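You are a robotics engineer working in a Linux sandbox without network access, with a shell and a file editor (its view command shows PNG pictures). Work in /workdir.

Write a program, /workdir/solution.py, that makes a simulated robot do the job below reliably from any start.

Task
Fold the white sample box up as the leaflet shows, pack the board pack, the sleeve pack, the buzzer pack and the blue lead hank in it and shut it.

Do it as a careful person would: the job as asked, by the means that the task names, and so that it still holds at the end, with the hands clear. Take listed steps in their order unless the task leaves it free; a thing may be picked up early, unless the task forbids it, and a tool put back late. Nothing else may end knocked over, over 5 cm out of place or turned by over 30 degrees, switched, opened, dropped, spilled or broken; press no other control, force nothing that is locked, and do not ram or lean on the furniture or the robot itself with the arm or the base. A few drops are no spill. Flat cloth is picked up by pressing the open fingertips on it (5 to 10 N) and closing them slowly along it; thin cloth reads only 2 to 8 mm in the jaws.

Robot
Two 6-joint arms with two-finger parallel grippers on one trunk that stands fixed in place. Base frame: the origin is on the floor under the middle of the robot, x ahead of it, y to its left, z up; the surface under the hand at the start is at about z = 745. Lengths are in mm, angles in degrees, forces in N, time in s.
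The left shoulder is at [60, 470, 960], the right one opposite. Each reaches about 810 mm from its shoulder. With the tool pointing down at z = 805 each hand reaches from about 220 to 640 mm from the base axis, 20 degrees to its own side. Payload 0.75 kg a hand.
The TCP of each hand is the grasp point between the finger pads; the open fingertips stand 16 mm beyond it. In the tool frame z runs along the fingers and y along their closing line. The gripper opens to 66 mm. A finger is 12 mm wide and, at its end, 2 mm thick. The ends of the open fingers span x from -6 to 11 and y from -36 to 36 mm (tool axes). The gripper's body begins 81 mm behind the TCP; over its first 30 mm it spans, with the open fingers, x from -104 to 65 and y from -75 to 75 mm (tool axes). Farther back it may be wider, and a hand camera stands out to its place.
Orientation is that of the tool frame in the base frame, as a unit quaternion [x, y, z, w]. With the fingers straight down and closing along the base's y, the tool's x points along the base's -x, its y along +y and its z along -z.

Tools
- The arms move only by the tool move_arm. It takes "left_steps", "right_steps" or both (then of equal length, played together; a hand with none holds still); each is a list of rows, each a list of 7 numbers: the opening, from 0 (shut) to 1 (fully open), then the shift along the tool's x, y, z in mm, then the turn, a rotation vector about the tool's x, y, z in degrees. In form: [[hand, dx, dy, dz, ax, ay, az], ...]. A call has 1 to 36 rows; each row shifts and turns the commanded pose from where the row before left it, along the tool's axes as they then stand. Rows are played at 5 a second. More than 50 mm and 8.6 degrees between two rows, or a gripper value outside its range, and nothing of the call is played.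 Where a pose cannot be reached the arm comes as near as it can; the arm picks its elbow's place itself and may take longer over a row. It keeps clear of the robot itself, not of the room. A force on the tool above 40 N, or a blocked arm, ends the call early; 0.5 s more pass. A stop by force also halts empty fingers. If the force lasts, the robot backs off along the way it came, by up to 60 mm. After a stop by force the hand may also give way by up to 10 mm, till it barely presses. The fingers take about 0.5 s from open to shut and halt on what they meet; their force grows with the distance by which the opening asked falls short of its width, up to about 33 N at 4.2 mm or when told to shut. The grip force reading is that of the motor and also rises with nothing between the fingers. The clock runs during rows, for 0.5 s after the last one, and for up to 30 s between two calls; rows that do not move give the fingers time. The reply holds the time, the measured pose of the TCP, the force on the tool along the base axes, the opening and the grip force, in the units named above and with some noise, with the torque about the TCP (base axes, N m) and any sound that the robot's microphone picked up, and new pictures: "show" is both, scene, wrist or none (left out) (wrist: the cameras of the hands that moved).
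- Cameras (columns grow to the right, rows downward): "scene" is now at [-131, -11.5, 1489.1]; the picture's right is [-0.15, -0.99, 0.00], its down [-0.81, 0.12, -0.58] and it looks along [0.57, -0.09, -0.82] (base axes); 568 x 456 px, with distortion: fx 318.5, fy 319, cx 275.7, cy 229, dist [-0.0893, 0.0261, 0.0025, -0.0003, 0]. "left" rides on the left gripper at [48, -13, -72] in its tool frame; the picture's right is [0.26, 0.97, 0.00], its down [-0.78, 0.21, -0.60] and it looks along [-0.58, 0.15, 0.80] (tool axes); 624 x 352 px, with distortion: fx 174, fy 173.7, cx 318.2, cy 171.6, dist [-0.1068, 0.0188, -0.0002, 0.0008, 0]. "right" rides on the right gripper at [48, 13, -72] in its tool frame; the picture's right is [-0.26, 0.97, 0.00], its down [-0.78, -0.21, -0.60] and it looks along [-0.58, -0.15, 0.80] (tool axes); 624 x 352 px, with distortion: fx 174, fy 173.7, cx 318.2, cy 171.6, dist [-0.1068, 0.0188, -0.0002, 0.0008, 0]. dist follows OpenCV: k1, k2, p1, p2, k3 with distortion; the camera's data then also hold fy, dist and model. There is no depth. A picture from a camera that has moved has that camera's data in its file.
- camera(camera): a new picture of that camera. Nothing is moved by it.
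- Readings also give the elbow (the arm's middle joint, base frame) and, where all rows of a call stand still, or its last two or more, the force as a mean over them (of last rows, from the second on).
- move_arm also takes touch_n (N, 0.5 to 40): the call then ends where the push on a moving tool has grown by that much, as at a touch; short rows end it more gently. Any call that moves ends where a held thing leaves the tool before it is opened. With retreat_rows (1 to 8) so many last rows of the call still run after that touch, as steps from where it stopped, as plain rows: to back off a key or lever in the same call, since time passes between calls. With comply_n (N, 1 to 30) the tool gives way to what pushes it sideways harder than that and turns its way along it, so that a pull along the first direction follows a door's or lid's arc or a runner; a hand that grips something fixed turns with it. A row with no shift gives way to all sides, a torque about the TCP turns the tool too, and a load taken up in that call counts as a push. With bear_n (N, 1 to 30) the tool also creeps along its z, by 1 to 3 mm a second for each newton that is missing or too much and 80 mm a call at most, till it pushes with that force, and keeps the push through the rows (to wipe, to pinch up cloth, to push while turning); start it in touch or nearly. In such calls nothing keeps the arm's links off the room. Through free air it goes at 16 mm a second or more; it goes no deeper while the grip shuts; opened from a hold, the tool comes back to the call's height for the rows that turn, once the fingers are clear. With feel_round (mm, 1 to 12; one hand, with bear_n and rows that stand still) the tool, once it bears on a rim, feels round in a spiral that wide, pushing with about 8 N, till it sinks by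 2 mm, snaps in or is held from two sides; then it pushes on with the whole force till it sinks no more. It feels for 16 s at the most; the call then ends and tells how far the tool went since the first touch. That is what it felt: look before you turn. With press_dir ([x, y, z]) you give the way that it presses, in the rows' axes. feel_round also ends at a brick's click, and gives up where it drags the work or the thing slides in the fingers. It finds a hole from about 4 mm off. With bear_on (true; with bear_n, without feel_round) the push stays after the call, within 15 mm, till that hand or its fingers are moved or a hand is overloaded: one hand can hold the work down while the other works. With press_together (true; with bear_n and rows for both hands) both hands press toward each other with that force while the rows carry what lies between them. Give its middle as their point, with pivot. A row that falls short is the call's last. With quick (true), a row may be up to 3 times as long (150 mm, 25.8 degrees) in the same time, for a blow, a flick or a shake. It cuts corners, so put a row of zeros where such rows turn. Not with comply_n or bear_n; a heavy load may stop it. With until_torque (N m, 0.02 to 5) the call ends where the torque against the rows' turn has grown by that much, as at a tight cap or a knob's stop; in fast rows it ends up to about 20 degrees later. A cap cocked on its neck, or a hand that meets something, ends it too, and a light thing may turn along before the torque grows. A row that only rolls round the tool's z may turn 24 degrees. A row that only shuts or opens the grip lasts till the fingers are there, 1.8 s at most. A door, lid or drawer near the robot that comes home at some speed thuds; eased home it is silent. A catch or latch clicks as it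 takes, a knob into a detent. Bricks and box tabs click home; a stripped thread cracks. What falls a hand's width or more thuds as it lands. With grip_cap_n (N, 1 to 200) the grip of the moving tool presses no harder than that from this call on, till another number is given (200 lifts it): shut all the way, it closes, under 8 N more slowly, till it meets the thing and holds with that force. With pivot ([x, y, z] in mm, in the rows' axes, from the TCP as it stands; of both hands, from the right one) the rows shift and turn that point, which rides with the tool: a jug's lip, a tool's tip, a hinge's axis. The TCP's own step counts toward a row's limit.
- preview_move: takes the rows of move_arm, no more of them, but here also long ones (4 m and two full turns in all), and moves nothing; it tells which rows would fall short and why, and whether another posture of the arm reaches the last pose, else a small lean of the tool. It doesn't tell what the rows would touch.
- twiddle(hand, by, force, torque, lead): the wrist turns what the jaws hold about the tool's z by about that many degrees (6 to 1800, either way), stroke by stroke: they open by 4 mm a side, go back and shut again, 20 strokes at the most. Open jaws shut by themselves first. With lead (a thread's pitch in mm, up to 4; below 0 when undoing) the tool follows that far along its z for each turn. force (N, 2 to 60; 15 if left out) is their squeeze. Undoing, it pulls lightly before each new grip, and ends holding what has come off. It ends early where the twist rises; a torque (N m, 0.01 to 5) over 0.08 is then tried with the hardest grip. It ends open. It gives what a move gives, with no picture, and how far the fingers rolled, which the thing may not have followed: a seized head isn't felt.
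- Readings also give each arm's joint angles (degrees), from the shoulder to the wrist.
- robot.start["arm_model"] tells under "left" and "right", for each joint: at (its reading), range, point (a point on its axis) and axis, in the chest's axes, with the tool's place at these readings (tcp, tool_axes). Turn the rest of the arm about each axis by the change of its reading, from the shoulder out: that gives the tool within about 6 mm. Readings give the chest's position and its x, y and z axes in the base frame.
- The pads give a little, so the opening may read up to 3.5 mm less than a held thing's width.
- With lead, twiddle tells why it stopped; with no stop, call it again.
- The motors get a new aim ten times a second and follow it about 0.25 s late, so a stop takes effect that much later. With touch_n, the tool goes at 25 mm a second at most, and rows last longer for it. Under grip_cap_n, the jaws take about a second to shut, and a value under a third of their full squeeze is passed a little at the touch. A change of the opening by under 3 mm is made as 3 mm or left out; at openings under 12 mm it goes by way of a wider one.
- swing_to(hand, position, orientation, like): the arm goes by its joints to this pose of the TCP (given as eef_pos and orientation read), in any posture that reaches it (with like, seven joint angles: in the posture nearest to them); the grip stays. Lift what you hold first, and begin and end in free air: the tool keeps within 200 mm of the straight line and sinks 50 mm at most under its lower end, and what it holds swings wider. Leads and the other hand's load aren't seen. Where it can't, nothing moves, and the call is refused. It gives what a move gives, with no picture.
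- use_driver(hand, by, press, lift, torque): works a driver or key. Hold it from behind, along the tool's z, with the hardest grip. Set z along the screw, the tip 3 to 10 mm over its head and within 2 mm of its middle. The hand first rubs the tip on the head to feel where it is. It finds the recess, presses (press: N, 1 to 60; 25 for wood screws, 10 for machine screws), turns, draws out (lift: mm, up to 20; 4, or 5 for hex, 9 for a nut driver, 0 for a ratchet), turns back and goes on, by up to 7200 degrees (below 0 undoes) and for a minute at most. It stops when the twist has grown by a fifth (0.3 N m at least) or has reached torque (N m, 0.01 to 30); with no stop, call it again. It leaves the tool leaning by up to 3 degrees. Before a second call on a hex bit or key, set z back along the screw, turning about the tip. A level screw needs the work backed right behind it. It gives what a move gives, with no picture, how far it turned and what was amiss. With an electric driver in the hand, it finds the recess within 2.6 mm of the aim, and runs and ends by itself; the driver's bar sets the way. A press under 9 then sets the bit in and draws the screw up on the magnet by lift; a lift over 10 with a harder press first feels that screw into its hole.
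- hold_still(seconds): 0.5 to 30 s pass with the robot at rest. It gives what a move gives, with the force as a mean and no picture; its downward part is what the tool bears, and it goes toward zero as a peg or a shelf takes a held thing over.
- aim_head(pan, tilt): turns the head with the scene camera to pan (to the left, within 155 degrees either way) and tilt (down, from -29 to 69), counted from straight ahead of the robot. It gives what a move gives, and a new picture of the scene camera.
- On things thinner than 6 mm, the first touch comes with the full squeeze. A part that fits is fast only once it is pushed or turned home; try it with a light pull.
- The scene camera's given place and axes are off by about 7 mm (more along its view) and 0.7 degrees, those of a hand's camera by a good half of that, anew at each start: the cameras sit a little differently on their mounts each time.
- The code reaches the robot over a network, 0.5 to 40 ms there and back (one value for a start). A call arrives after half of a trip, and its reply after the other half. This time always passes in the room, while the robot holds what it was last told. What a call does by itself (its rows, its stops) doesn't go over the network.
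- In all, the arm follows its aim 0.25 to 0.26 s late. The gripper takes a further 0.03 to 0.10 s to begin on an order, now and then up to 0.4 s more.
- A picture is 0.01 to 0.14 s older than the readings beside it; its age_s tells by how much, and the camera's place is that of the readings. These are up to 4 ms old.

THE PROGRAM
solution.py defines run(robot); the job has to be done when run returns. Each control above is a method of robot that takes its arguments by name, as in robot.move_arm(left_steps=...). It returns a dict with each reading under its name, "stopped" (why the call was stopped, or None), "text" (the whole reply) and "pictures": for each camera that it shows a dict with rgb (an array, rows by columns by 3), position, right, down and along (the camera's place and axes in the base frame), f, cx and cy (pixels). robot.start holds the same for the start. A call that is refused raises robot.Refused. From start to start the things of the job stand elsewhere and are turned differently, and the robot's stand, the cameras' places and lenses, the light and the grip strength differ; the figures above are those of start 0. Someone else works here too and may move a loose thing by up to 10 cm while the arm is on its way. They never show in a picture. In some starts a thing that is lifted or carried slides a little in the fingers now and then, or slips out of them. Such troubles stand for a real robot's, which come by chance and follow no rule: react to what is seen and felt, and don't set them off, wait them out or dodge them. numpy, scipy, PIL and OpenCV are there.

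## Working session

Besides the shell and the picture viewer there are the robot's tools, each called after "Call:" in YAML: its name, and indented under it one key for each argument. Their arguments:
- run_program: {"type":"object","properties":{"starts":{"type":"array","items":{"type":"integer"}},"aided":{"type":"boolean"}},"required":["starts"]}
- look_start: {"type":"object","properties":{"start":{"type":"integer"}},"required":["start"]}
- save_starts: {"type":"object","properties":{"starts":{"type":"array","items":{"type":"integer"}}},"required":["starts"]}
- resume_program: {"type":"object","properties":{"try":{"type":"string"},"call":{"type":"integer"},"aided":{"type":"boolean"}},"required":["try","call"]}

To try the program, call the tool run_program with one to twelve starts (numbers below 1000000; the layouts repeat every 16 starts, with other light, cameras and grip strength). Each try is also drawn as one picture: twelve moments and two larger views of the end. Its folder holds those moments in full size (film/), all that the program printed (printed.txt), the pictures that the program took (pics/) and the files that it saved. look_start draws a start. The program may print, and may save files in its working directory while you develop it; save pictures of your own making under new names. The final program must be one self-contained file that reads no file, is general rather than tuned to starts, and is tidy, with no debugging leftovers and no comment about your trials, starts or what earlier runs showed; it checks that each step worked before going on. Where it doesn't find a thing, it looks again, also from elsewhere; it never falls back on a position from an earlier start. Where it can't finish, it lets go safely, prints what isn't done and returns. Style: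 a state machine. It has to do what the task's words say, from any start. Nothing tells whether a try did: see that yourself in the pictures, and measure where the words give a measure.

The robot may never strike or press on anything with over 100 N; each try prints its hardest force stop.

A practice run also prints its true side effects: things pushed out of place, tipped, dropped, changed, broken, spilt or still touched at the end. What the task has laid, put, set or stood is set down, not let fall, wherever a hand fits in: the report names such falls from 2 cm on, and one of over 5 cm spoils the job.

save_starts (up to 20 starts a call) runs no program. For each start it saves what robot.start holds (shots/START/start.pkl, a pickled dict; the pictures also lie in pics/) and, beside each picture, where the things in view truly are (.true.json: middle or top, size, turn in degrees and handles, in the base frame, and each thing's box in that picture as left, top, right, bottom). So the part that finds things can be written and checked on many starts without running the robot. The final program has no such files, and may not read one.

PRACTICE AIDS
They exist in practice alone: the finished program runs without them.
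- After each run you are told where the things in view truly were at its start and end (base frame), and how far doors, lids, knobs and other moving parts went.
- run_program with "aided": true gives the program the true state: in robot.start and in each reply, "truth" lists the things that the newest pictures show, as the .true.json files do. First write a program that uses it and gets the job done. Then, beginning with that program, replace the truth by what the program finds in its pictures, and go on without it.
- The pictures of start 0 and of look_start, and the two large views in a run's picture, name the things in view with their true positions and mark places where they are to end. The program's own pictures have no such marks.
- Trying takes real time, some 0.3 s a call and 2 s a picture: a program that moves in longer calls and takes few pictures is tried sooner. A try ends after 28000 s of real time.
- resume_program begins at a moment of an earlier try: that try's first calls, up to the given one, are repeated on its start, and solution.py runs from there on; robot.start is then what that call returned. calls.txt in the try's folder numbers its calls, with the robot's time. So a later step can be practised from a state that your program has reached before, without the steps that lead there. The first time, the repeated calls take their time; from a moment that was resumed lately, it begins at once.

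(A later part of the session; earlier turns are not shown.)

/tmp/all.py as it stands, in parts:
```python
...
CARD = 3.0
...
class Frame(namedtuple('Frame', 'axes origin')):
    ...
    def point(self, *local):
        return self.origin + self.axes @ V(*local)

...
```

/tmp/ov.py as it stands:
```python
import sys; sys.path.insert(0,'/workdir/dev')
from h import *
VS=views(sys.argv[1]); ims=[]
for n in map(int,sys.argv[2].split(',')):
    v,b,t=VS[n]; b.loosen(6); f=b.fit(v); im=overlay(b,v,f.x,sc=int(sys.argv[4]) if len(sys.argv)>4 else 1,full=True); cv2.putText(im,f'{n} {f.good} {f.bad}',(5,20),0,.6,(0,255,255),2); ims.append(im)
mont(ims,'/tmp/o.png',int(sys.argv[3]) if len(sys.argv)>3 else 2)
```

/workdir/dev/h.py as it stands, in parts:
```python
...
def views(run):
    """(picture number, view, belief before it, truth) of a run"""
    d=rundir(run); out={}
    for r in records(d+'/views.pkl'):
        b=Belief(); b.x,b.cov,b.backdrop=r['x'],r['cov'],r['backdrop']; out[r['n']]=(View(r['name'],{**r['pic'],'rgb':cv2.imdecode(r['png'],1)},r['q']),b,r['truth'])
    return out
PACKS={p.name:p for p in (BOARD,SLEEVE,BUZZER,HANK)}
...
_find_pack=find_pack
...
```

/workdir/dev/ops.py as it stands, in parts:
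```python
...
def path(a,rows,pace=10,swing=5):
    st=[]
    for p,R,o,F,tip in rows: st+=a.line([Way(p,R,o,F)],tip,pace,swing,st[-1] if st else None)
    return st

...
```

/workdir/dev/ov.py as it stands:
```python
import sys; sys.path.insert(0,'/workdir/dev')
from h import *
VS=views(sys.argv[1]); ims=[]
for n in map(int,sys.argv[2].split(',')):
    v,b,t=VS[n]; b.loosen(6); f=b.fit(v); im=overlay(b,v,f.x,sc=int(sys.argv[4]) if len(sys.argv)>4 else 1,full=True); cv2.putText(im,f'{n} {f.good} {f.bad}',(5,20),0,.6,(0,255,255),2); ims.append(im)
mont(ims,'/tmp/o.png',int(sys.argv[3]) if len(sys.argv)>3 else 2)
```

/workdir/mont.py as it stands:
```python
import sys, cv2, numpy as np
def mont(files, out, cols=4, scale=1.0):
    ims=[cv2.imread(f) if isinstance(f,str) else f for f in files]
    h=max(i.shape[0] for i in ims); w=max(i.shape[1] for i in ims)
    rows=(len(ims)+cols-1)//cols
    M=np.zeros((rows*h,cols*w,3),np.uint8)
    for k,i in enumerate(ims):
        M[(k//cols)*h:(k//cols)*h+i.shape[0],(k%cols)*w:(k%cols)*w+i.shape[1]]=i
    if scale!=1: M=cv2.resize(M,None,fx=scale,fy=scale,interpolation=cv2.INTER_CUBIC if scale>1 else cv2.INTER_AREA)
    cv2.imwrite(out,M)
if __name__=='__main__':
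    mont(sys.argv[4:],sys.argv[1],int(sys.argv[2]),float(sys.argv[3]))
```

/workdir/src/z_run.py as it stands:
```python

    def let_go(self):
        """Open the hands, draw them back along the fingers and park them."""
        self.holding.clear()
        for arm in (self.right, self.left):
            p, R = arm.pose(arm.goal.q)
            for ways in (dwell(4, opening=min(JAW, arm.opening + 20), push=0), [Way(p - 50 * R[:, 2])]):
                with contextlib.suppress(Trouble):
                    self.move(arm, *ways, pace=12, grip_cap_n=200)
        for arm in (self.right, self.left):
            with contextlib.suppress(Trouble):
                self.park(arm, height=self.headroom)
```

View /workdir/runs/051_start2/film.png

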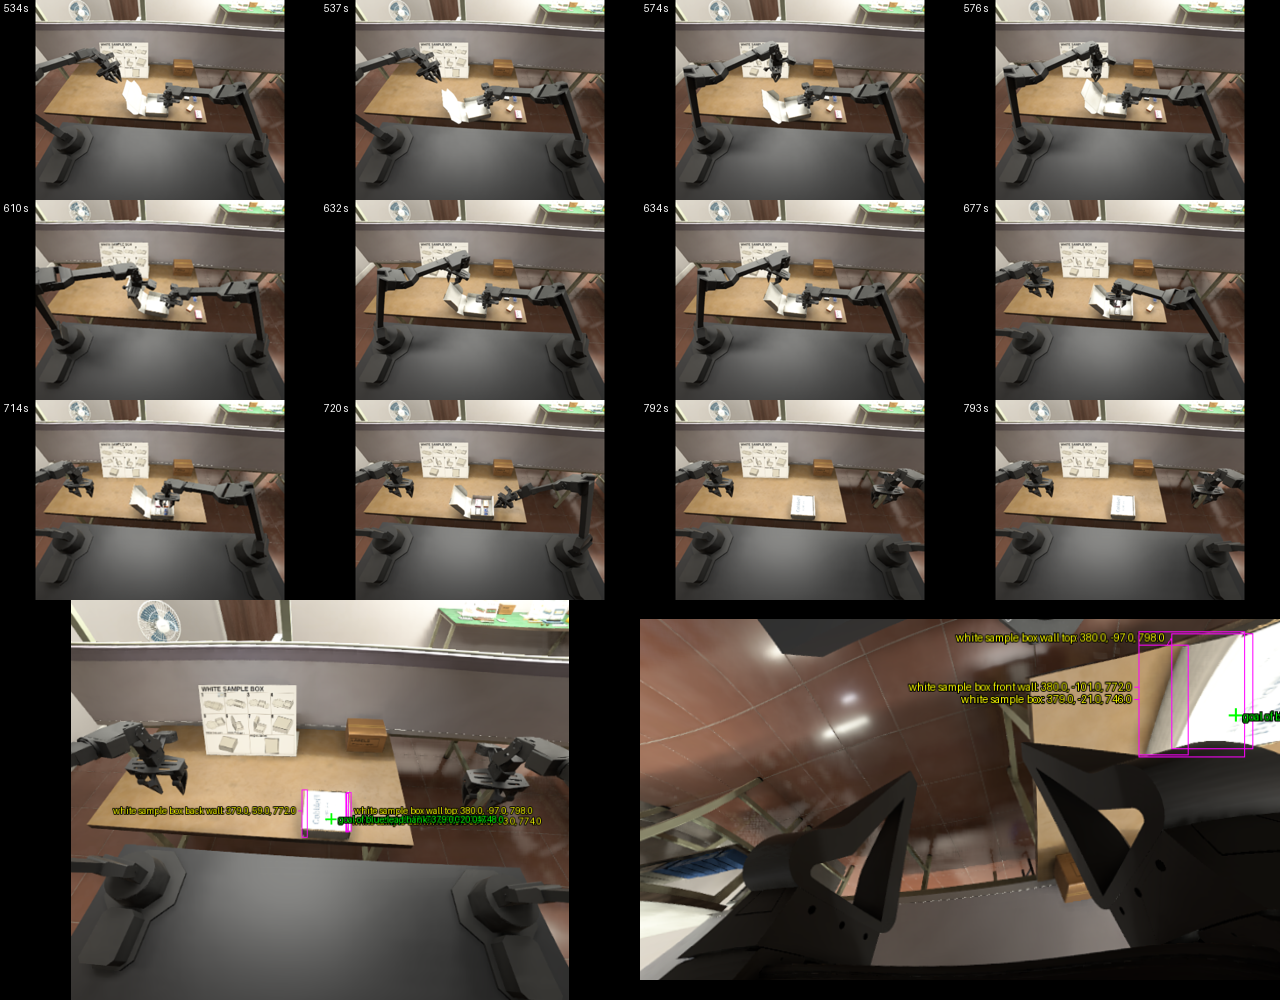

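```bash
cd /workdir && python3 dev/ov.py 051 260,281,291,294,296,311 2 && cat > /tmp/t.py <<'EOF'
import sys; sys.path.insert(0,'/workdir/dev')
from h import *
import h
VS=views('051')
for n in (260,270,271,281,291,294,296):
    v,b,t=VS[n]; p=b['place']; out=[]
    for pack in PACKS.values():
        sp=h._find_pack(b,v,pack,p[:2]-(60,50),p[:2]+(60,50),1.5,CARD); out.append(f'{pack.name[:5]} {sp.score:.2f} {(sp.point[:2]-p[:2]).round()}')
    print(n,v.name,out)
EOF
python3 /tmp/t.py
```

```text
260 right ['board 0.58 [38. 30.]', 'sleev 0.45 [36. 30.]', 'buzze 0.00 [-110. -100.]', 'blue  0.03 [16. 20.]']
270 right ['board 0.56 [37. 36.]', 'sleev 0.55 [-40.  30.]', 'buzze 0.00 [-42. -38.]', 'blue  0.09 [-16. -48.]']
271 scene ['board 0.16 [-42.  30.]', 'sleev 0.59 [32. 22.]', 'buzze 0.00 [32. 23.]', 'blue  0.10 [43. 46.]']
281 right ['board 0.36 [-16.  38.]', 'sleev 0.64 [ 37. -28.]', 'buzze 0.47 [ 37. -28.]', 'blue  0.13 [46.  6.]']
291 right ['board 0.04 [-28. -16.]', 'sleev 0.75 [-38.  23.]', 'buzze 0.48 [ 37. -32.]', 'blue  0.43 [-38. -31.]']
294 right ['board 0.71 [42. 30.]', 'sleev 0.63 [-34.  27.]', 'buzze 0.36 [ 40. -25.]', 'blue  0.26 [-35. -18.]']
296 scene ['board 0.42 [40. 29.]', 'sleev 0.45 [55. 29.]', 'buzze 0.00 [56. 28.]', 'blue  0.46 [-36. -30.]']
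```

View /tmp/o.png

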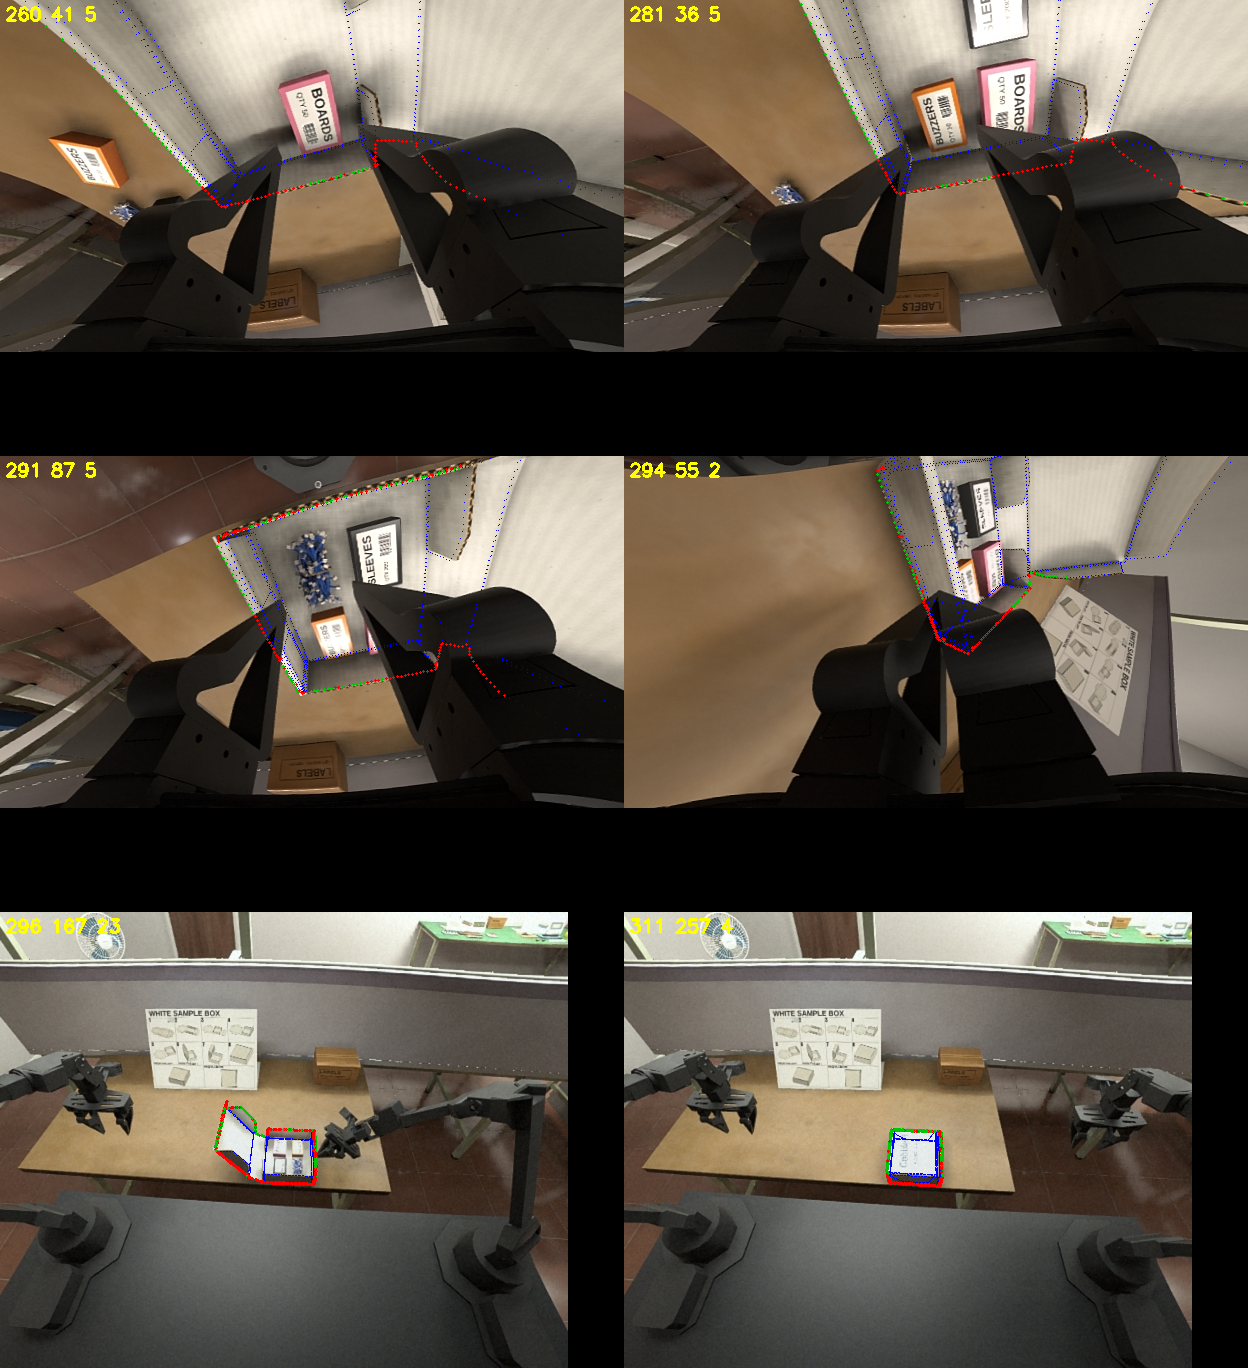

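```bash
cd /workdir; wc -l src/*.py dev/*.py; cat src/a_base.py src/b_model.py
```

```text
   117 src/a_base.py
   422 src/b_model.py
   210 src/c_motion.py
   208 src/d_bench.py
   549 src/e_job.py
    12 src/z_run.py
   128 dev/arm.py
    58 dev/calib.py
     9 dev/cam.py
   101 dev/dryrun.py
    20 dev/exp20.py
    26 dev/exp23.py
     7 dev/exp25.py
    29 dev/exp31.py
    25 dev/exp37.py
    13 dev/exp38.py
    43 dev/fit1.py
    27 dev/fit2.py
    13 dev/fit3.py
   137 dev/h.py
   183 dev/h_old.py
    30 dev/kin.py
   191 dev/ops.py
     6 dev/ov.py
    15 dev/plot.py
    19 dev/t1.py
    11 dev/t10.py
    10 dev/t11.py
    11 dev/t12.py
     9 dev/t13.py
    11 dev/t14.py
    10 dev/t15.py
    29 dev/t2.py
    37 dev/t3.py
    31 dev/t4.py
    17 dev/t5.py
    25 dev/t6.py
    27 dev/t7.py
    27 dev/t8.py
    30 dev/t9.py
    18 dev/vis.py
  2901 total
import contextlib
import copy
from collections import namedtuple

import numpy as np
import cv2
from scipy.ndimage import map_coordinates
from scipy.spatial.transform import Rotation

rad, deg, norm = np.radians, np.degrees, np.linalg.norm
TABLE = 745.0


class Trouble(Exception):
    """A step did not come off."""


# ---------------------------------------------------------------- geometry

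def V(*a):
    return np.array(a, float)


EX, EY, EZ = np.eye(3)


def unit(v):
    return np.asarray(v, float) / norm(v)


def turn(v):
    """Rotation matrix of a rotation vector."""
    return cv2.Rodrigues(np.asarray(v, float))[0]


def rotvec(R):
    return Rotation.from_matrix(R).as_rotvec()


def ry(a):
    c, s = np.cos(a), np.sin(a)
    return np.array([[c, 0, s], [0, 1, 0], [-s, 0, c]])


def rz(a):
    c, s = np.cos(a), np.sin(a)
    return np.array([[c, -s, 0], [s, c, 0], [0, 0, 1]])


def wrap(a):
    return (a + np.pi) % (2 * np.pi) - np.pi


def tool(z, x=None, y=None):
    """Tool axes with the fingers along z and the x or y axis as near as may be to the one given."""
    z = unit(z)
    x = unit(np.cross(y, z)) if x is None else unit(V(*x) - z * (z @ x))
    return np.c_[x, np.cross(z, x), z]


DOWN = tool(-EZ, x=-EX)

# ---------------------------------------------------------------- arm kinematics

SIDE = {'left': 1, 'right': -1}
UPPER, CRANK, FORE, HAND = np.hypot(300, 60), np.arctan2(60, 300), 300.0, 199.7
LOW = rad([-173, -102, 6, -172, -103, -172])
HIGH = rad([173, 68, 170, 172, 124, 172])


def shoulder(hand):
    return V(60, 470 * SIDE[hand], 960)


def chain(hand, q):
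    """TCP, tool axes, and a point and the direction of each joint's axis."""
    s, o = SIDE[hand], shoulder(hand)
    R0 = rz(-s * q[0])
    elbow = o + (R0 @ ry(q[1] + CRANK))[:, 2] * UPPER
    R1 = R0 @ ry(q[1] + q[2])
    wrist = elbow + R1[:, 2] * FORE
    R2 = R1 @ rz(-s * q[3])
    R = R2 @ ry(q[4]) @ rz(-s * q[5])
    points = np.array([o, o, elbow, wrist, wrist, wrist])
    axes = np.array([-s * EZ, R0[:, 1], R0[:, 1], -s * R1[:, 2], R2[:, 1], -s * R[:, 2]])
    return wrist + R[:, 2] * HAND, R, points, axes


def forward(hand, q):
    return chain(hand, q)[:2]


def inverse(hand, p, R, near=None):
    """The joint angles for a pose (nearest to `near`, else with the wrist bent down), or None if it is too far off."""
    s = SIDE[hand]
    w = p - R[:, 2] * HAND - shoulder(hand)
    r = np.hypot(w[0], w[1])
    d = np.hypot(r, w[2])
    if not 50 < d < UPPER + FORE - 0.5:
        return None
    az, slope = np.arctan2(w[1], w[0]), np.arctan2(r, w[2])
    q1 = slope - np.arccos((UPPER ** 2 + d * d - FORE ** 2) / (2 * UPPER * d)) - CRANK
    q2 = slope + np.arccos((FORE ** 2 + d * d - UPPER ** 2) / (2 * FORE * d)) - q1
    M = (rz(az) @ ry(q1 + q2)).T @ R
    q4 = np.arccos(np.clip(M[2, 2], -1, 1))
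    q3, q5 = np.arctan2(M[1, 2], M[0, 2]), np.arctan2(M[2, 1], -M[2, 0])
    both = [V(-s * az, q1, q2, wrap(-s * q3 + k * np.pi), (1 - 2 * k) * q4, wrap(-s * q5 + k * np.pi))
            for k in (0, 1)]
    return both[0] if near is None else min(both, key=lambda q: np.abs(q - near).sum())


def read_joints(reply, hand):
    q = rad(np.delete(np.array(reply[hand + '_joint angles'], float), 2))
    R = Rotation.from_quat(reply[hand + '_orientation']).as_matrix()
    finer = inverse(hand, V(*reply[hand + '_eef_pos']), R, q)
    return finer if finer is not None and np.abs(finer - q).max() < rad(0.3) else q


# ---------------------------------------------------------------- the box

CARD = 3.0


def both_halves(half):
    half = np.array(half, float)
    return np.r_[half, half[::-1] * [-1, 1]]


def make_panels():
    """name: (parent, point of the crease, its axis, outline), on the flat blank.

    The blank's origin is the middle of its floor, its x points to the right side, its y to the lid.
    """
    panels = {
        'floor': (None, None, None, both_halves([(86.5, -79), (86.5, 79)])),
        'front': ('floor', (0, -79), -EX, both_halves([(86.7, -130.2), (86.7, -79)])),
        'top': ('front', (0, -130.2), -EX, both_halves([(84.2, -136.9), (84.2, -130.2)])),
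        'inner': ('top', (0, -136.9), -EX, both_halves(
            [(30, -187.5), (31, -190.5), (64, -190.5), (65, -187.5), (81.5, -187.5), (84.2, -136.9)])),
        'back': ('floor', (0, 79), EX, both_halves([(86.7, 79), (86.7, 130.2)])),
        'lid': ('back', (0, 130.2), EX, both_halves([(82, 130.2), (82, 278.2)])),
        'flap': ('lid', (0, 278.2), EX, both_halves([(77, 278.2), (66, 320.4)])),
    }
    side = np.array([(86.5, -75.8), (138, -75.8), (138, 75.8), (86.5, 75.8)])
    wing = np.array([(82, 136.3), (91, 138.3), (99, 143.4), (107, 152), (116, 165.5), (125, 183), (125, 254.8),
                     (82, 271.5)])
    for s, name in ((1, 'right'), (-1, 'left')):
        panels[name + ' side'] = ('floor', (86.5 * s, 0), -s * EY, (side * [s, 1])[::s])
        for e, end, far in ((1, 'back', 134.3), (-1, 'front', 136.6)):
            ear = np.array([(90, 75.8), (136, 75.8), (136, far - 20.3), (126, far), (90, far)])
            panels[f'{name} {end} ear'] = (name + ' side', (0, 75.8 * e), e * EX, (ear * [s, e])[::s * e])
        panels[name + ' wing'] = ('lid', (82 * s, 0), -s * EY, (wing * [s, 1])[::s])
    return panels


PANELS = make_panels()
CREASES = [name for name in PANELS if name != 'floor']


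def outline_points(step=4.0):
    """Points along all panels' outlines: panel number, place, and the way the outline runs there."""
    rows = []
    for k, panel in enumerate(PANELS.values()):
        for a, b in zip(panel[3], np.roll(panel[3], -1, 0)):
            n = max(1, int(norm(b - a) / step))
            rows += [(k, *(a + (b - a) * (i + 0.5) / n), *unit(b - a), norm(b - a)) for i in range(n)]
    rows = np.array(rows)
    zero = np.zeros(len(rows))
    return rows[:, 0].astype(int), np.c_[rows[:, 1:3], zero], np.c_[rows[:, 3:5], zero], rows[:, 5] > 6


RIM_PANEL, RIM, RIM_WAY, RIM_LONG = outline_points()


def panel_frames(place, angles):
    """For each panel the (R, t) that takes its middle plane from the flat blank into the base frame."""
    R = turn(V(place[4], place[5], 0)) @ rz(place[2])
    frames = {'floor': (R, V(place[0], place[1], TABLE + CARD / 2 + place[3]))}
    for name, angle in zip(CREASES, angles):
        parent, point, axis, _ = PANELS[name]
        R, t = frames[parent]
        Q, c = turn(axis * angle), V(*point, 0)
        frames[name] = (R @ Q, t + R @ (c - Q @ c))
    return frames


# ---------------------------------------------------------------- pictures

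def grid(low, high, cell, height=0.0):
    xs, ys = np.arange(low[0], high[0], cell), np.arange(low[1], high[1], cell)
    return np.stack(np.meshgrid(xs, ys, [TABLE + height], indexing='ij'), -1)[:, :, 0]


def cast(eye, points, height=0.0):
    """Where the lines from an eye through points meet a level plane."""
    d = points - eye
    return (eye + d * (TABLE + height - eye[2]) / np.minimum(d[:, 2:], -10))[:, :2]


class View:
    """A picture, with the camera's pose as the robot reads it. Colours are relative to the table's."""

    def __init__(self, name, picture, q=None):
        self.name, self.q = name, q
        self.rgb = np.asarray(picture['rgb'])
        self.height, self.width = self.rgb.shape[:2]
        self.place = V(*picture['position'])
        u, _, vt = np.linalg.svd(np.c_[picture['right'], picture['down'], picture['along']])
        self.axes = u @ vt
        self.focal = V(picture['f'], picture.get('fy', picture['f']))
        self.centre = V(picture['cx'], picture['cy'])
        self.dist = V(*picture.get('dist', np.zeros(5)))
        self.image = cv2.GaussianBlur(self.rgb.astype(np.float32), (0, 0), 0.7)
        c = self.sample((self.place, self.axes), grid((280, -300), (560, 560), 8)).reshape(-1, 3)
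        brown = c[(tint(c) < -0.22) & (c[:, 1] > 50)]
        self.image /= np.median(brown, 0) if len(brown) > 30 else V(160, 130, 95)

    def project(self, pose, points):
        c = (points - pose[0]) @ pose[1]
        z = np.maximum(c[..., 2], 0.3 * np.hypot(c[..., 0], c[..., 1]) + 1e-6)
        x, y = c[..., 0] / z, c[..., 1] / z
        k1, k2, p1, p2, k3 = self.dist
        r2 = x * x + y * y
        g = 1 + r2 * (k1 + r2 * (k2 + r2 * k3))
        u = x * g + 2 * p1 * x * y + p2 * (r2 + 2 * x * x)
        v = y * g + p1 * (r2 + 2 * y * y) + 2 * p2 * x * y
        return np.stack([u, v], -1) * self.focal + self.centre

    def sees(self, pose, points):
        uv, d = self.project(pose, points), points - pose[0]
        return ((uv > 3).all(-1) & (uv < [self.width - 4, self.height - 4]).all(-1)
                & (d @ pose[1][:, 2] > 0.42 * norm(d, axis=-1)))

    def colours(self, uv):
        return np.stack([map_coordinates(self.image[..., k], [uv[..., 1], uv[..., 0]], order=1, mode='nearest')
                         for k in range(3)], -1)

    def sample(self, pose, points):
        """The colours at points in space; black where they are out of view."""
        return self.colours(self.project(pose, points)) * self.sees(pose, points)[..., None]


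def ramp(value, start, full):
    return np.clip((value - start) / (full - start), 0, 1).astype(np.float32)


def tint(c):
    return np.log((c[..., 2] + 0.05) / (c[..., 0] + 0.05))


def whiteness(c):
    return c[..., 2] - 0.8 * c[..., 0]


def is_table(c):
    return (np.abs(tint(c)) < 0.18) & (c[..., 1] > 0.45) & (c[..., 0] < 1.18 * c[..., 1])


def is_card(c):
    return (tint(c) > 0.2) & (c[..., 1] > 0.9)


def correlate(image, kernel):
    return cv2.filter2D(image, -1, kernel.astype(np.float32), borderType=cv2.BORDER_CONSTANT)


# ---------------------------------------------------------------- what is known of arms, cameras and box

class Fit(namedtuple('Fit', 'x cov good bad')):
    """A belief after a view, and how many points of the box's outline bear it out or belie it."""

    @property
    def merit(self):
        return self.good - 1.5 * self.bad

    @property
    def sound(self):
        return self.good >= 30 and self.bad < 0.3 * self.good


class Belief:
    """A Gaussian over the joints' reading errors, the cameras' mounts, the box's place and its creases.

    It is refined by fitting the box's outline to pictures.
    """

    def __init__(self):
        spreads = {'box': [30, 30, rad(10), 0.3, 1e-4, 1e-4], 'creases': [1e-4] * len(CREASES),
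                   'scene mount': [6] * 3 + [rad(0.7)] * 3, 'scene glare': [0.3],
                   'jitter': [0.4] * 3 + [rad(0.1)] * 3}
        for hand in SIDE:
            spreads[hand + ' joints'] = rad([1, 0.6, 0.6, 3, 1.5, 2])
            spreads[hand + ' mount'] = [3.5] * 3 + [rad(0.35)] * 3
            spreads[hand + ' glare'] = [0.3]
        self.at, n = {}, 0
        for key, s in spreads.items():
            self.at[key] = np.arange(n, n + len(s))
            n += len(s)
        self.at['place'] = self.at['box'][:3]
        self.spreads, self.backdrop = spreads, (-1e6, 1e6)
        self.x = np.zeros(n)
        self.cov = np.diag(np.concatenate(list(spreads.values())) ** 2)

    def __getitem__(self, key):
        return self.x[self.at[key]]

    def suppose(self, index, value, spread):
        """Forget some entries and start them anew."""
        self.x[index] = value
        self.cov[index, :] = self.cov[:, index] = 0
        self.cov[index, index] = np.square(spread)

    def loosen(self, mm):
        """Allow for the box having moved by about this much."""
        index = self.at['place']
        self.cov[index, index] += V(mm, mm, mm / 150) ** 2

    def freeze(self, *keys):
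        for key in keys:
            self.suppose(self.at[key], self[key], 1e-4)

    def crease(self, name):
        return self.at['creases'][CREASES.index(name)]

    def angle(self, name):
        return deg(self.x[self.crease(name)])

    def bend(self, name, angle, spread=0.005):
        self.suppose(self.crease(name), rad(angle), rad(spread))

    def bent(self, angles):
        """A guess with other angles at some creases."""
        x = self.x.copy()
        for name, angle in angles.items():
            x[self.crease(name)] = rad(angle)
        return x

    def frames(self, x=None):
        x = self.x if x is None else x
        return panel_frames(x[self.at['box']], x[self.at['creases']])

    def camera(self, view, x=None):
        """Where a view's camera truly was."""
        x = self.x if x is None else x
        p, R = view.place, view.axes
        if view.q is not None:
            p0, R0 = forward(view.name, view.q)
            p1, R1 = forward(view.name, view.q + x[self.at[view.name + ' joints']])
            p, R = p1 + R1 @ R0.T @ (p - p0), R1 @ R0.T @ R
        m = x[self.at[view.name + ' mount']] + x[self.at['jitter']]
        return p + R @ m[:3], R @ turn(m[3:])

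    def rim(self, x, faces, pick=slice(None), along=0.0):
        R, t = map(np.array, zip(*self.frames(x).values()))
        k = RIM_PANEL[pick]
        local = RIM[pick] + RIM_WAY[pick] * along + faces[k, None] * EZ * CARD / 2
        return np.einsum('nij,nj->ni', R[k], local) + t[k]

    @staticmethod
    def fill(outlines, shape):
        mask = np.zeros(shape, np.uint8)
        for k in range(len(PANELS)):
            cv2.fillPoly(mask, [np.round(outlines[RIM_PANEL == k].clip(-3000, 3000) * 8).astype(np.int32)], 1, shift=3)
        return cv2.morphologyEx(mask, cv2.MORPH_CLOSE, np.ones((5, 5), np.uint8))

    def shadow(self, view, height=0.0):
        """The box's outlines, cast from a view's camera on a level plane."""
        return cast(self.camera(view)[0], self.rim(self.x, np.ones(len(PANELS))), height)

    def cover(self, view, points, margin):
        """Where on a level grid of points the box shows in a view."""
        cell = points[1, 0, 0] - points[0, 0, 0]
        outlines = (self.shadow(view, points[0, 0, 2] - TABLE) - points[0, 0, :2]) / cell
        size = int(margin / cell) * 2 + 1
        return cv2.dilate(self.fill(outlines[:, ::-1], points.shape[:2]), np.ones((size, size), np.uint8))

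    def contour(self, view, x):
        """The outline points that lie on the box's silhouette, their pixels and outward normals."""
        pose = self.camera(view, x)
        faces = V(*[np.sign(R[:, 2] @ (pose[0] - t)) for R, t in self.frames(x).values()])
        points = self.rim(x, faces)
        uv = view.project(pose, points)
        way = view.project(pose, self.rim(x, faces, along=0.5)) - uv
        normal = np.c_[-way[:, 1], way[:, 0]] * faces[RIM_PANEL, None] / (norm(way, axis=1)[:, None] + 1e-9)
        mask = self.fill(uv, (view.height, view.width))
        behind = cast(pose[0], points)[:, 0]
        keep = RIM_LONG & view.sees(pose, points) & (behind > self.backdrop[0]) & (behind < self.backdrop[1])
        for out in (2.5, 5):
            probe = np.round(uv + out * normal).astype(int).clip(0, [view.width - 1, view.height - 1])
            keep &= mask[probe[:, 1], probe[:, 0]] == 0
        pick = np.flatnonzero(keep)
        return faces, pick, uv[pick], normal[pick]

    def slopes(self, view, x, free, faces, pick, normal):
        """How far each contour point moves along its normal with each free entry."""
        def pixels(y):
            return ((view.project(self.camera(view, y), self.rim(y, faces, pick)) * normal).sum(1)
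                    + y[self.at[view.name + ' glare'][0]])
        base, J = pixels(x), np.zeros((len(pick), len(x)))
        for i in free:
            y = x.copy()
            y[i] += 1e-4
            J[:, i] = (pixels(y) - base) / 1e-4
        return J

    @staticmethod
    def find_edges(view, uv, normal, reach):
        """Along each normal, how far off the step from card to table lies, and whether there is one."""
        s = np.arange(-reach - 3.5, reach + 3.6, 0.5)
        c = view.colours(uv[:, None] + s[None, :, None] * normal[:, None])
        step = whiteness(c[:, 5:-9]) - whiteness(c[:, 9:-5])
        inside, outside = c[:, :-14], c[:, 14:]
        fits = is_table(outside) & (tint(inside) - tint(outside) > 0.15) & (inside[..., 1] > 0.6)
        score = step * fits / (1 + (s[7:-7] / (reach + 1)) ** 2)
        i, k = np.arange(len(uv)), score.argmax(1).clip(1, step.shape[1] - 2)
        a, b, d = step[i, k - 1], step[i, k], step[i, k + 1]
        found = (score[i, k] > 0.06) & (b >= a) & (b >= d)
        return s[k + 7] + 0.25 * (a - d) / np.minimum(a - 2 * b + d, -1e-9), found

    def fit(self, view, guess=None, reaches=(16, 16, 8, 8, 4, 4, 2.5, 2.5)):
        """The belief after a view, starting from its own mean or from another guess."""
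        x = mean = self.x if guess is None else guess
        fit = Fit(x, self.cov, 0, 0)
        keys = ['box', 'creases', 'jitter'] + [k for k in self.at if k.startswith(view.name)]
        free = [i for k in keys for i in self.at[k] if self.cov[i, i] > 1e-7]
        prior = np.linalg.inv(self.cov)
        for reach in reaches:
            faces, pick, uv, normal = self.contour(view, x)
            if len(pick) < 5:
                break
            off, found = self.find_edges(view, uv, normal, reach)
            off = off - x[self.at[view.name + ' glare'][0]]
            J = self.slopes(view, x, free, faces, pick, normal)
            scale, dx = max(0.5, reach / 5), np.zeros(len(x))
            for _ in range(5):
                w = found / (1 + ((off - J @ dx) / scale) ** 2) ** (2 if reach < 5 else 1) / (2 * scale) ** 2
                cov = np.linalg.inv(prior + J.T @ (J * w[:, None]))
                dx = cov @ (J.T @ (w * off) + prior @ (mean - x))
            x = x + dx
            good = found & (np.abs(off - J @ dx) < 1.2)
            bad = is_table(view.colours(uv - 2 * normal)) | is_card(view.colours(uv + 3 * normal))
            fit = Fit(x, cov, int(good.sum()), int((bad & ~good).sum()))
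        return fit

    def best_fit(self, view, guesses):
        """The best of the fits from several guesses at the creases; the first stands unless another is clearly better."""
        fits = [self.fit(view, self.bent(guess)) for guess in guesses]
        return max(fits, key=lambda fit: fit.merit + 12 * (fit is fits[0]))

    def search(self, view, turns, cell=4.0):
        """The box's place, turned by one of `turns`, where the view shows its shape best."""
        points = grid((150, -400), (720, 720), cell)
        c = view.sample(self.camera(view), points)
        white = ramp(whiteness(c), 0.3, 0.6) * (c[..., 1] > 0.8) - is_table(c)
        outlines, half, best = self.shadow(view) - self['place'][:2], int(380 / cell), (-np.inf,)
        for angle in turns:
            inside = self.fill((outlines @ rz(angle)[:2, :2].T / cell + half)[:, ::-1], (2 * half + 1,) * 2)
            band = np.ones((11, 11), np.uint8)
            score = correlate(white, 2.0 * inside - cv2.dilate(inside, band) - 0.8 * cv2.erode(inside, band))
            best = max(best, (score.max(), *points.reshape(-1, 3)[score.argmax(), :2], angle))
        return V(best[1], best[2], wrap(self['place'][2] + best[3]))

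    def adopt(self, fit):
        self.x, self.cov = fit.x.copy(), (fit.cov + fit.cov.T) / 2
        self.suppose(self.at['jitter'], 0, self.spreads['jitter'])


# ---------------------------------------------------------------- the table and the packs

Pack = namedtuple('Pack', 'name length width height colour labelled')
Spot = namedtuple('Spot', 'point yaw score')


def pinkness(c):
    r, g, b = np.moveaxis(np.log(c + 0.05), -1, 0)
    return ramp(r + 0.7 * b - 1.7 * g, 0.08, 0.3) * ramp(b - g, -0.1, 0.1)


def blackness(c):
    return ramp(c[..., 0], 0.8, 0.45) * ramp(tint(c), 0.05, 0.2)


def orangeness(c):
    return ramp(tint(c), -0.12, -0.45)


def blueness(c):
    return ramp(tint(c), 0.15, 0.9) * ramp(c[..., 0], 1.15, 0.8) * ramp(c[..., 2], 0.45, 0.8)


BOARD = Pack('board pack', 66, 42, 20, pinkness, True)
SLEEVE = Pack('sleeve pack', 56, 40, 18, blackness, True)
BUZZER = Pack('buzzer pack', 58, 36, 18, orangeness, True)
HANK = Pack('blue lead hank', 66, 36, 20, blueness, False)


def find_pack(belief, view, pack, low, high, cell, base=0.0, taken=()):
    """Where a pack that stands at height `base` shows best between two corners, away from points that are `taken`."""
    height = base + pack.height * (1 if pack.labelled else 0.7)
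    points = grid(V(*low) - 50, V(*high) + 50, cell, height)
    c = view.sample(belief.camera(view), points)
    colour = pack.colour(c)
    face = ramp(c[..., 1], 1.05, 1.45) if pack.labelled else colour
    allowed = (points[..., :2] >= low).all(-1) & (points[..., :2] <= high).all(-1)
    for point in taken:
        allowed &= norm(points[..., :2] - point[:2], axis=-1) > 33
    if not base:
        allowed &= belief.cover(view, points, 10) == 0
    reach = np.arange(-int(52 / cell), int(52 / cell) + 1) * cell
    x, y = np.meshgrid(reach, reach, indexing='ij')
    yaws, shapes, rims = rad(np.arange(0, 180, 3 * cell)), [], []
    for yaw in yaws:
        out = np.maximum(np.abs(x * np.cos(yaw) + y * np.sin(yaw)) - pack.length / 2,
                         np.abs(y * np.cos(yaw) - x * np.sin(yaw)) - pack.width / 2)
        inner = ramp(out, cell / 2 - 2.5, -cell / 2 - 2.5)
        near, far = (ramp(out, end + cell / 2, end - cell / 2) - inner for end in (2, 8))
        inner, near, far = (k / k.sum() for k in (inner, near, far))
        shapes.append(correlate(face, inner - (near if pack.labelled else far)))
        rims.append(correlate(colour, far - inner) if pack.labelled else np.ones_like(colour))
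    best, shape = np.argmax(shapes, 0), np.max(shapes, 0)
    peaks = shape == cv2.dilate(shape, np.ones((int(15 / cell) * 2 + 1,) * 2, np.uint8))
    score = shape * ramp(np.take_along_axis(np.array(rims), best[None], 0)[0], 0, 0.2) ** 0.5 * peaks * allowed
    k = np.unravel_index(score.argmax(), score.shape)
    return Spot(V(*points[k][:2], TABLE + base), yaws[best[k]], float(score[k]))


def find_table(belief, view, cell=4.0):
    """The table's near edge and right edge, and the foot of what stands behind the blank."""
    points = grid((150, -600), (850, 560), cell)
    card = belief.cover(view, points, 8)
    top = is_table(view.sample(belief.camera(view), points)) | card
    _, parts = cv2.connectedComponents(cv2.morphologyEx(top, cv2.MORPH_OPEN, np.ones((3, 3), np.uint8)))
    top = parts == np.bincount(parts[card > 0]).argmax()
    x, y = np.where(top, points[..., 0], np.nan), np.where(top, points[..., 1], np.nan)
    xs, ys = points[:, 0, 0], points[0, :, 1]
    near = np.median(np.fmin.reduce(x[:, (ys > -250) & (ys < 300)], 0, initial=xs[-1]))
    right = np.median(np.fmin.reduce(y[(xs > near + 20) & (xs < near + 250)], 1, initial=0))
    foot = np.percentile(np.fmax.reduce(x[:, (ys > 0) & (ys < 450)], 0, initial=xs[0]), 20)
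    return near, right, foot
```

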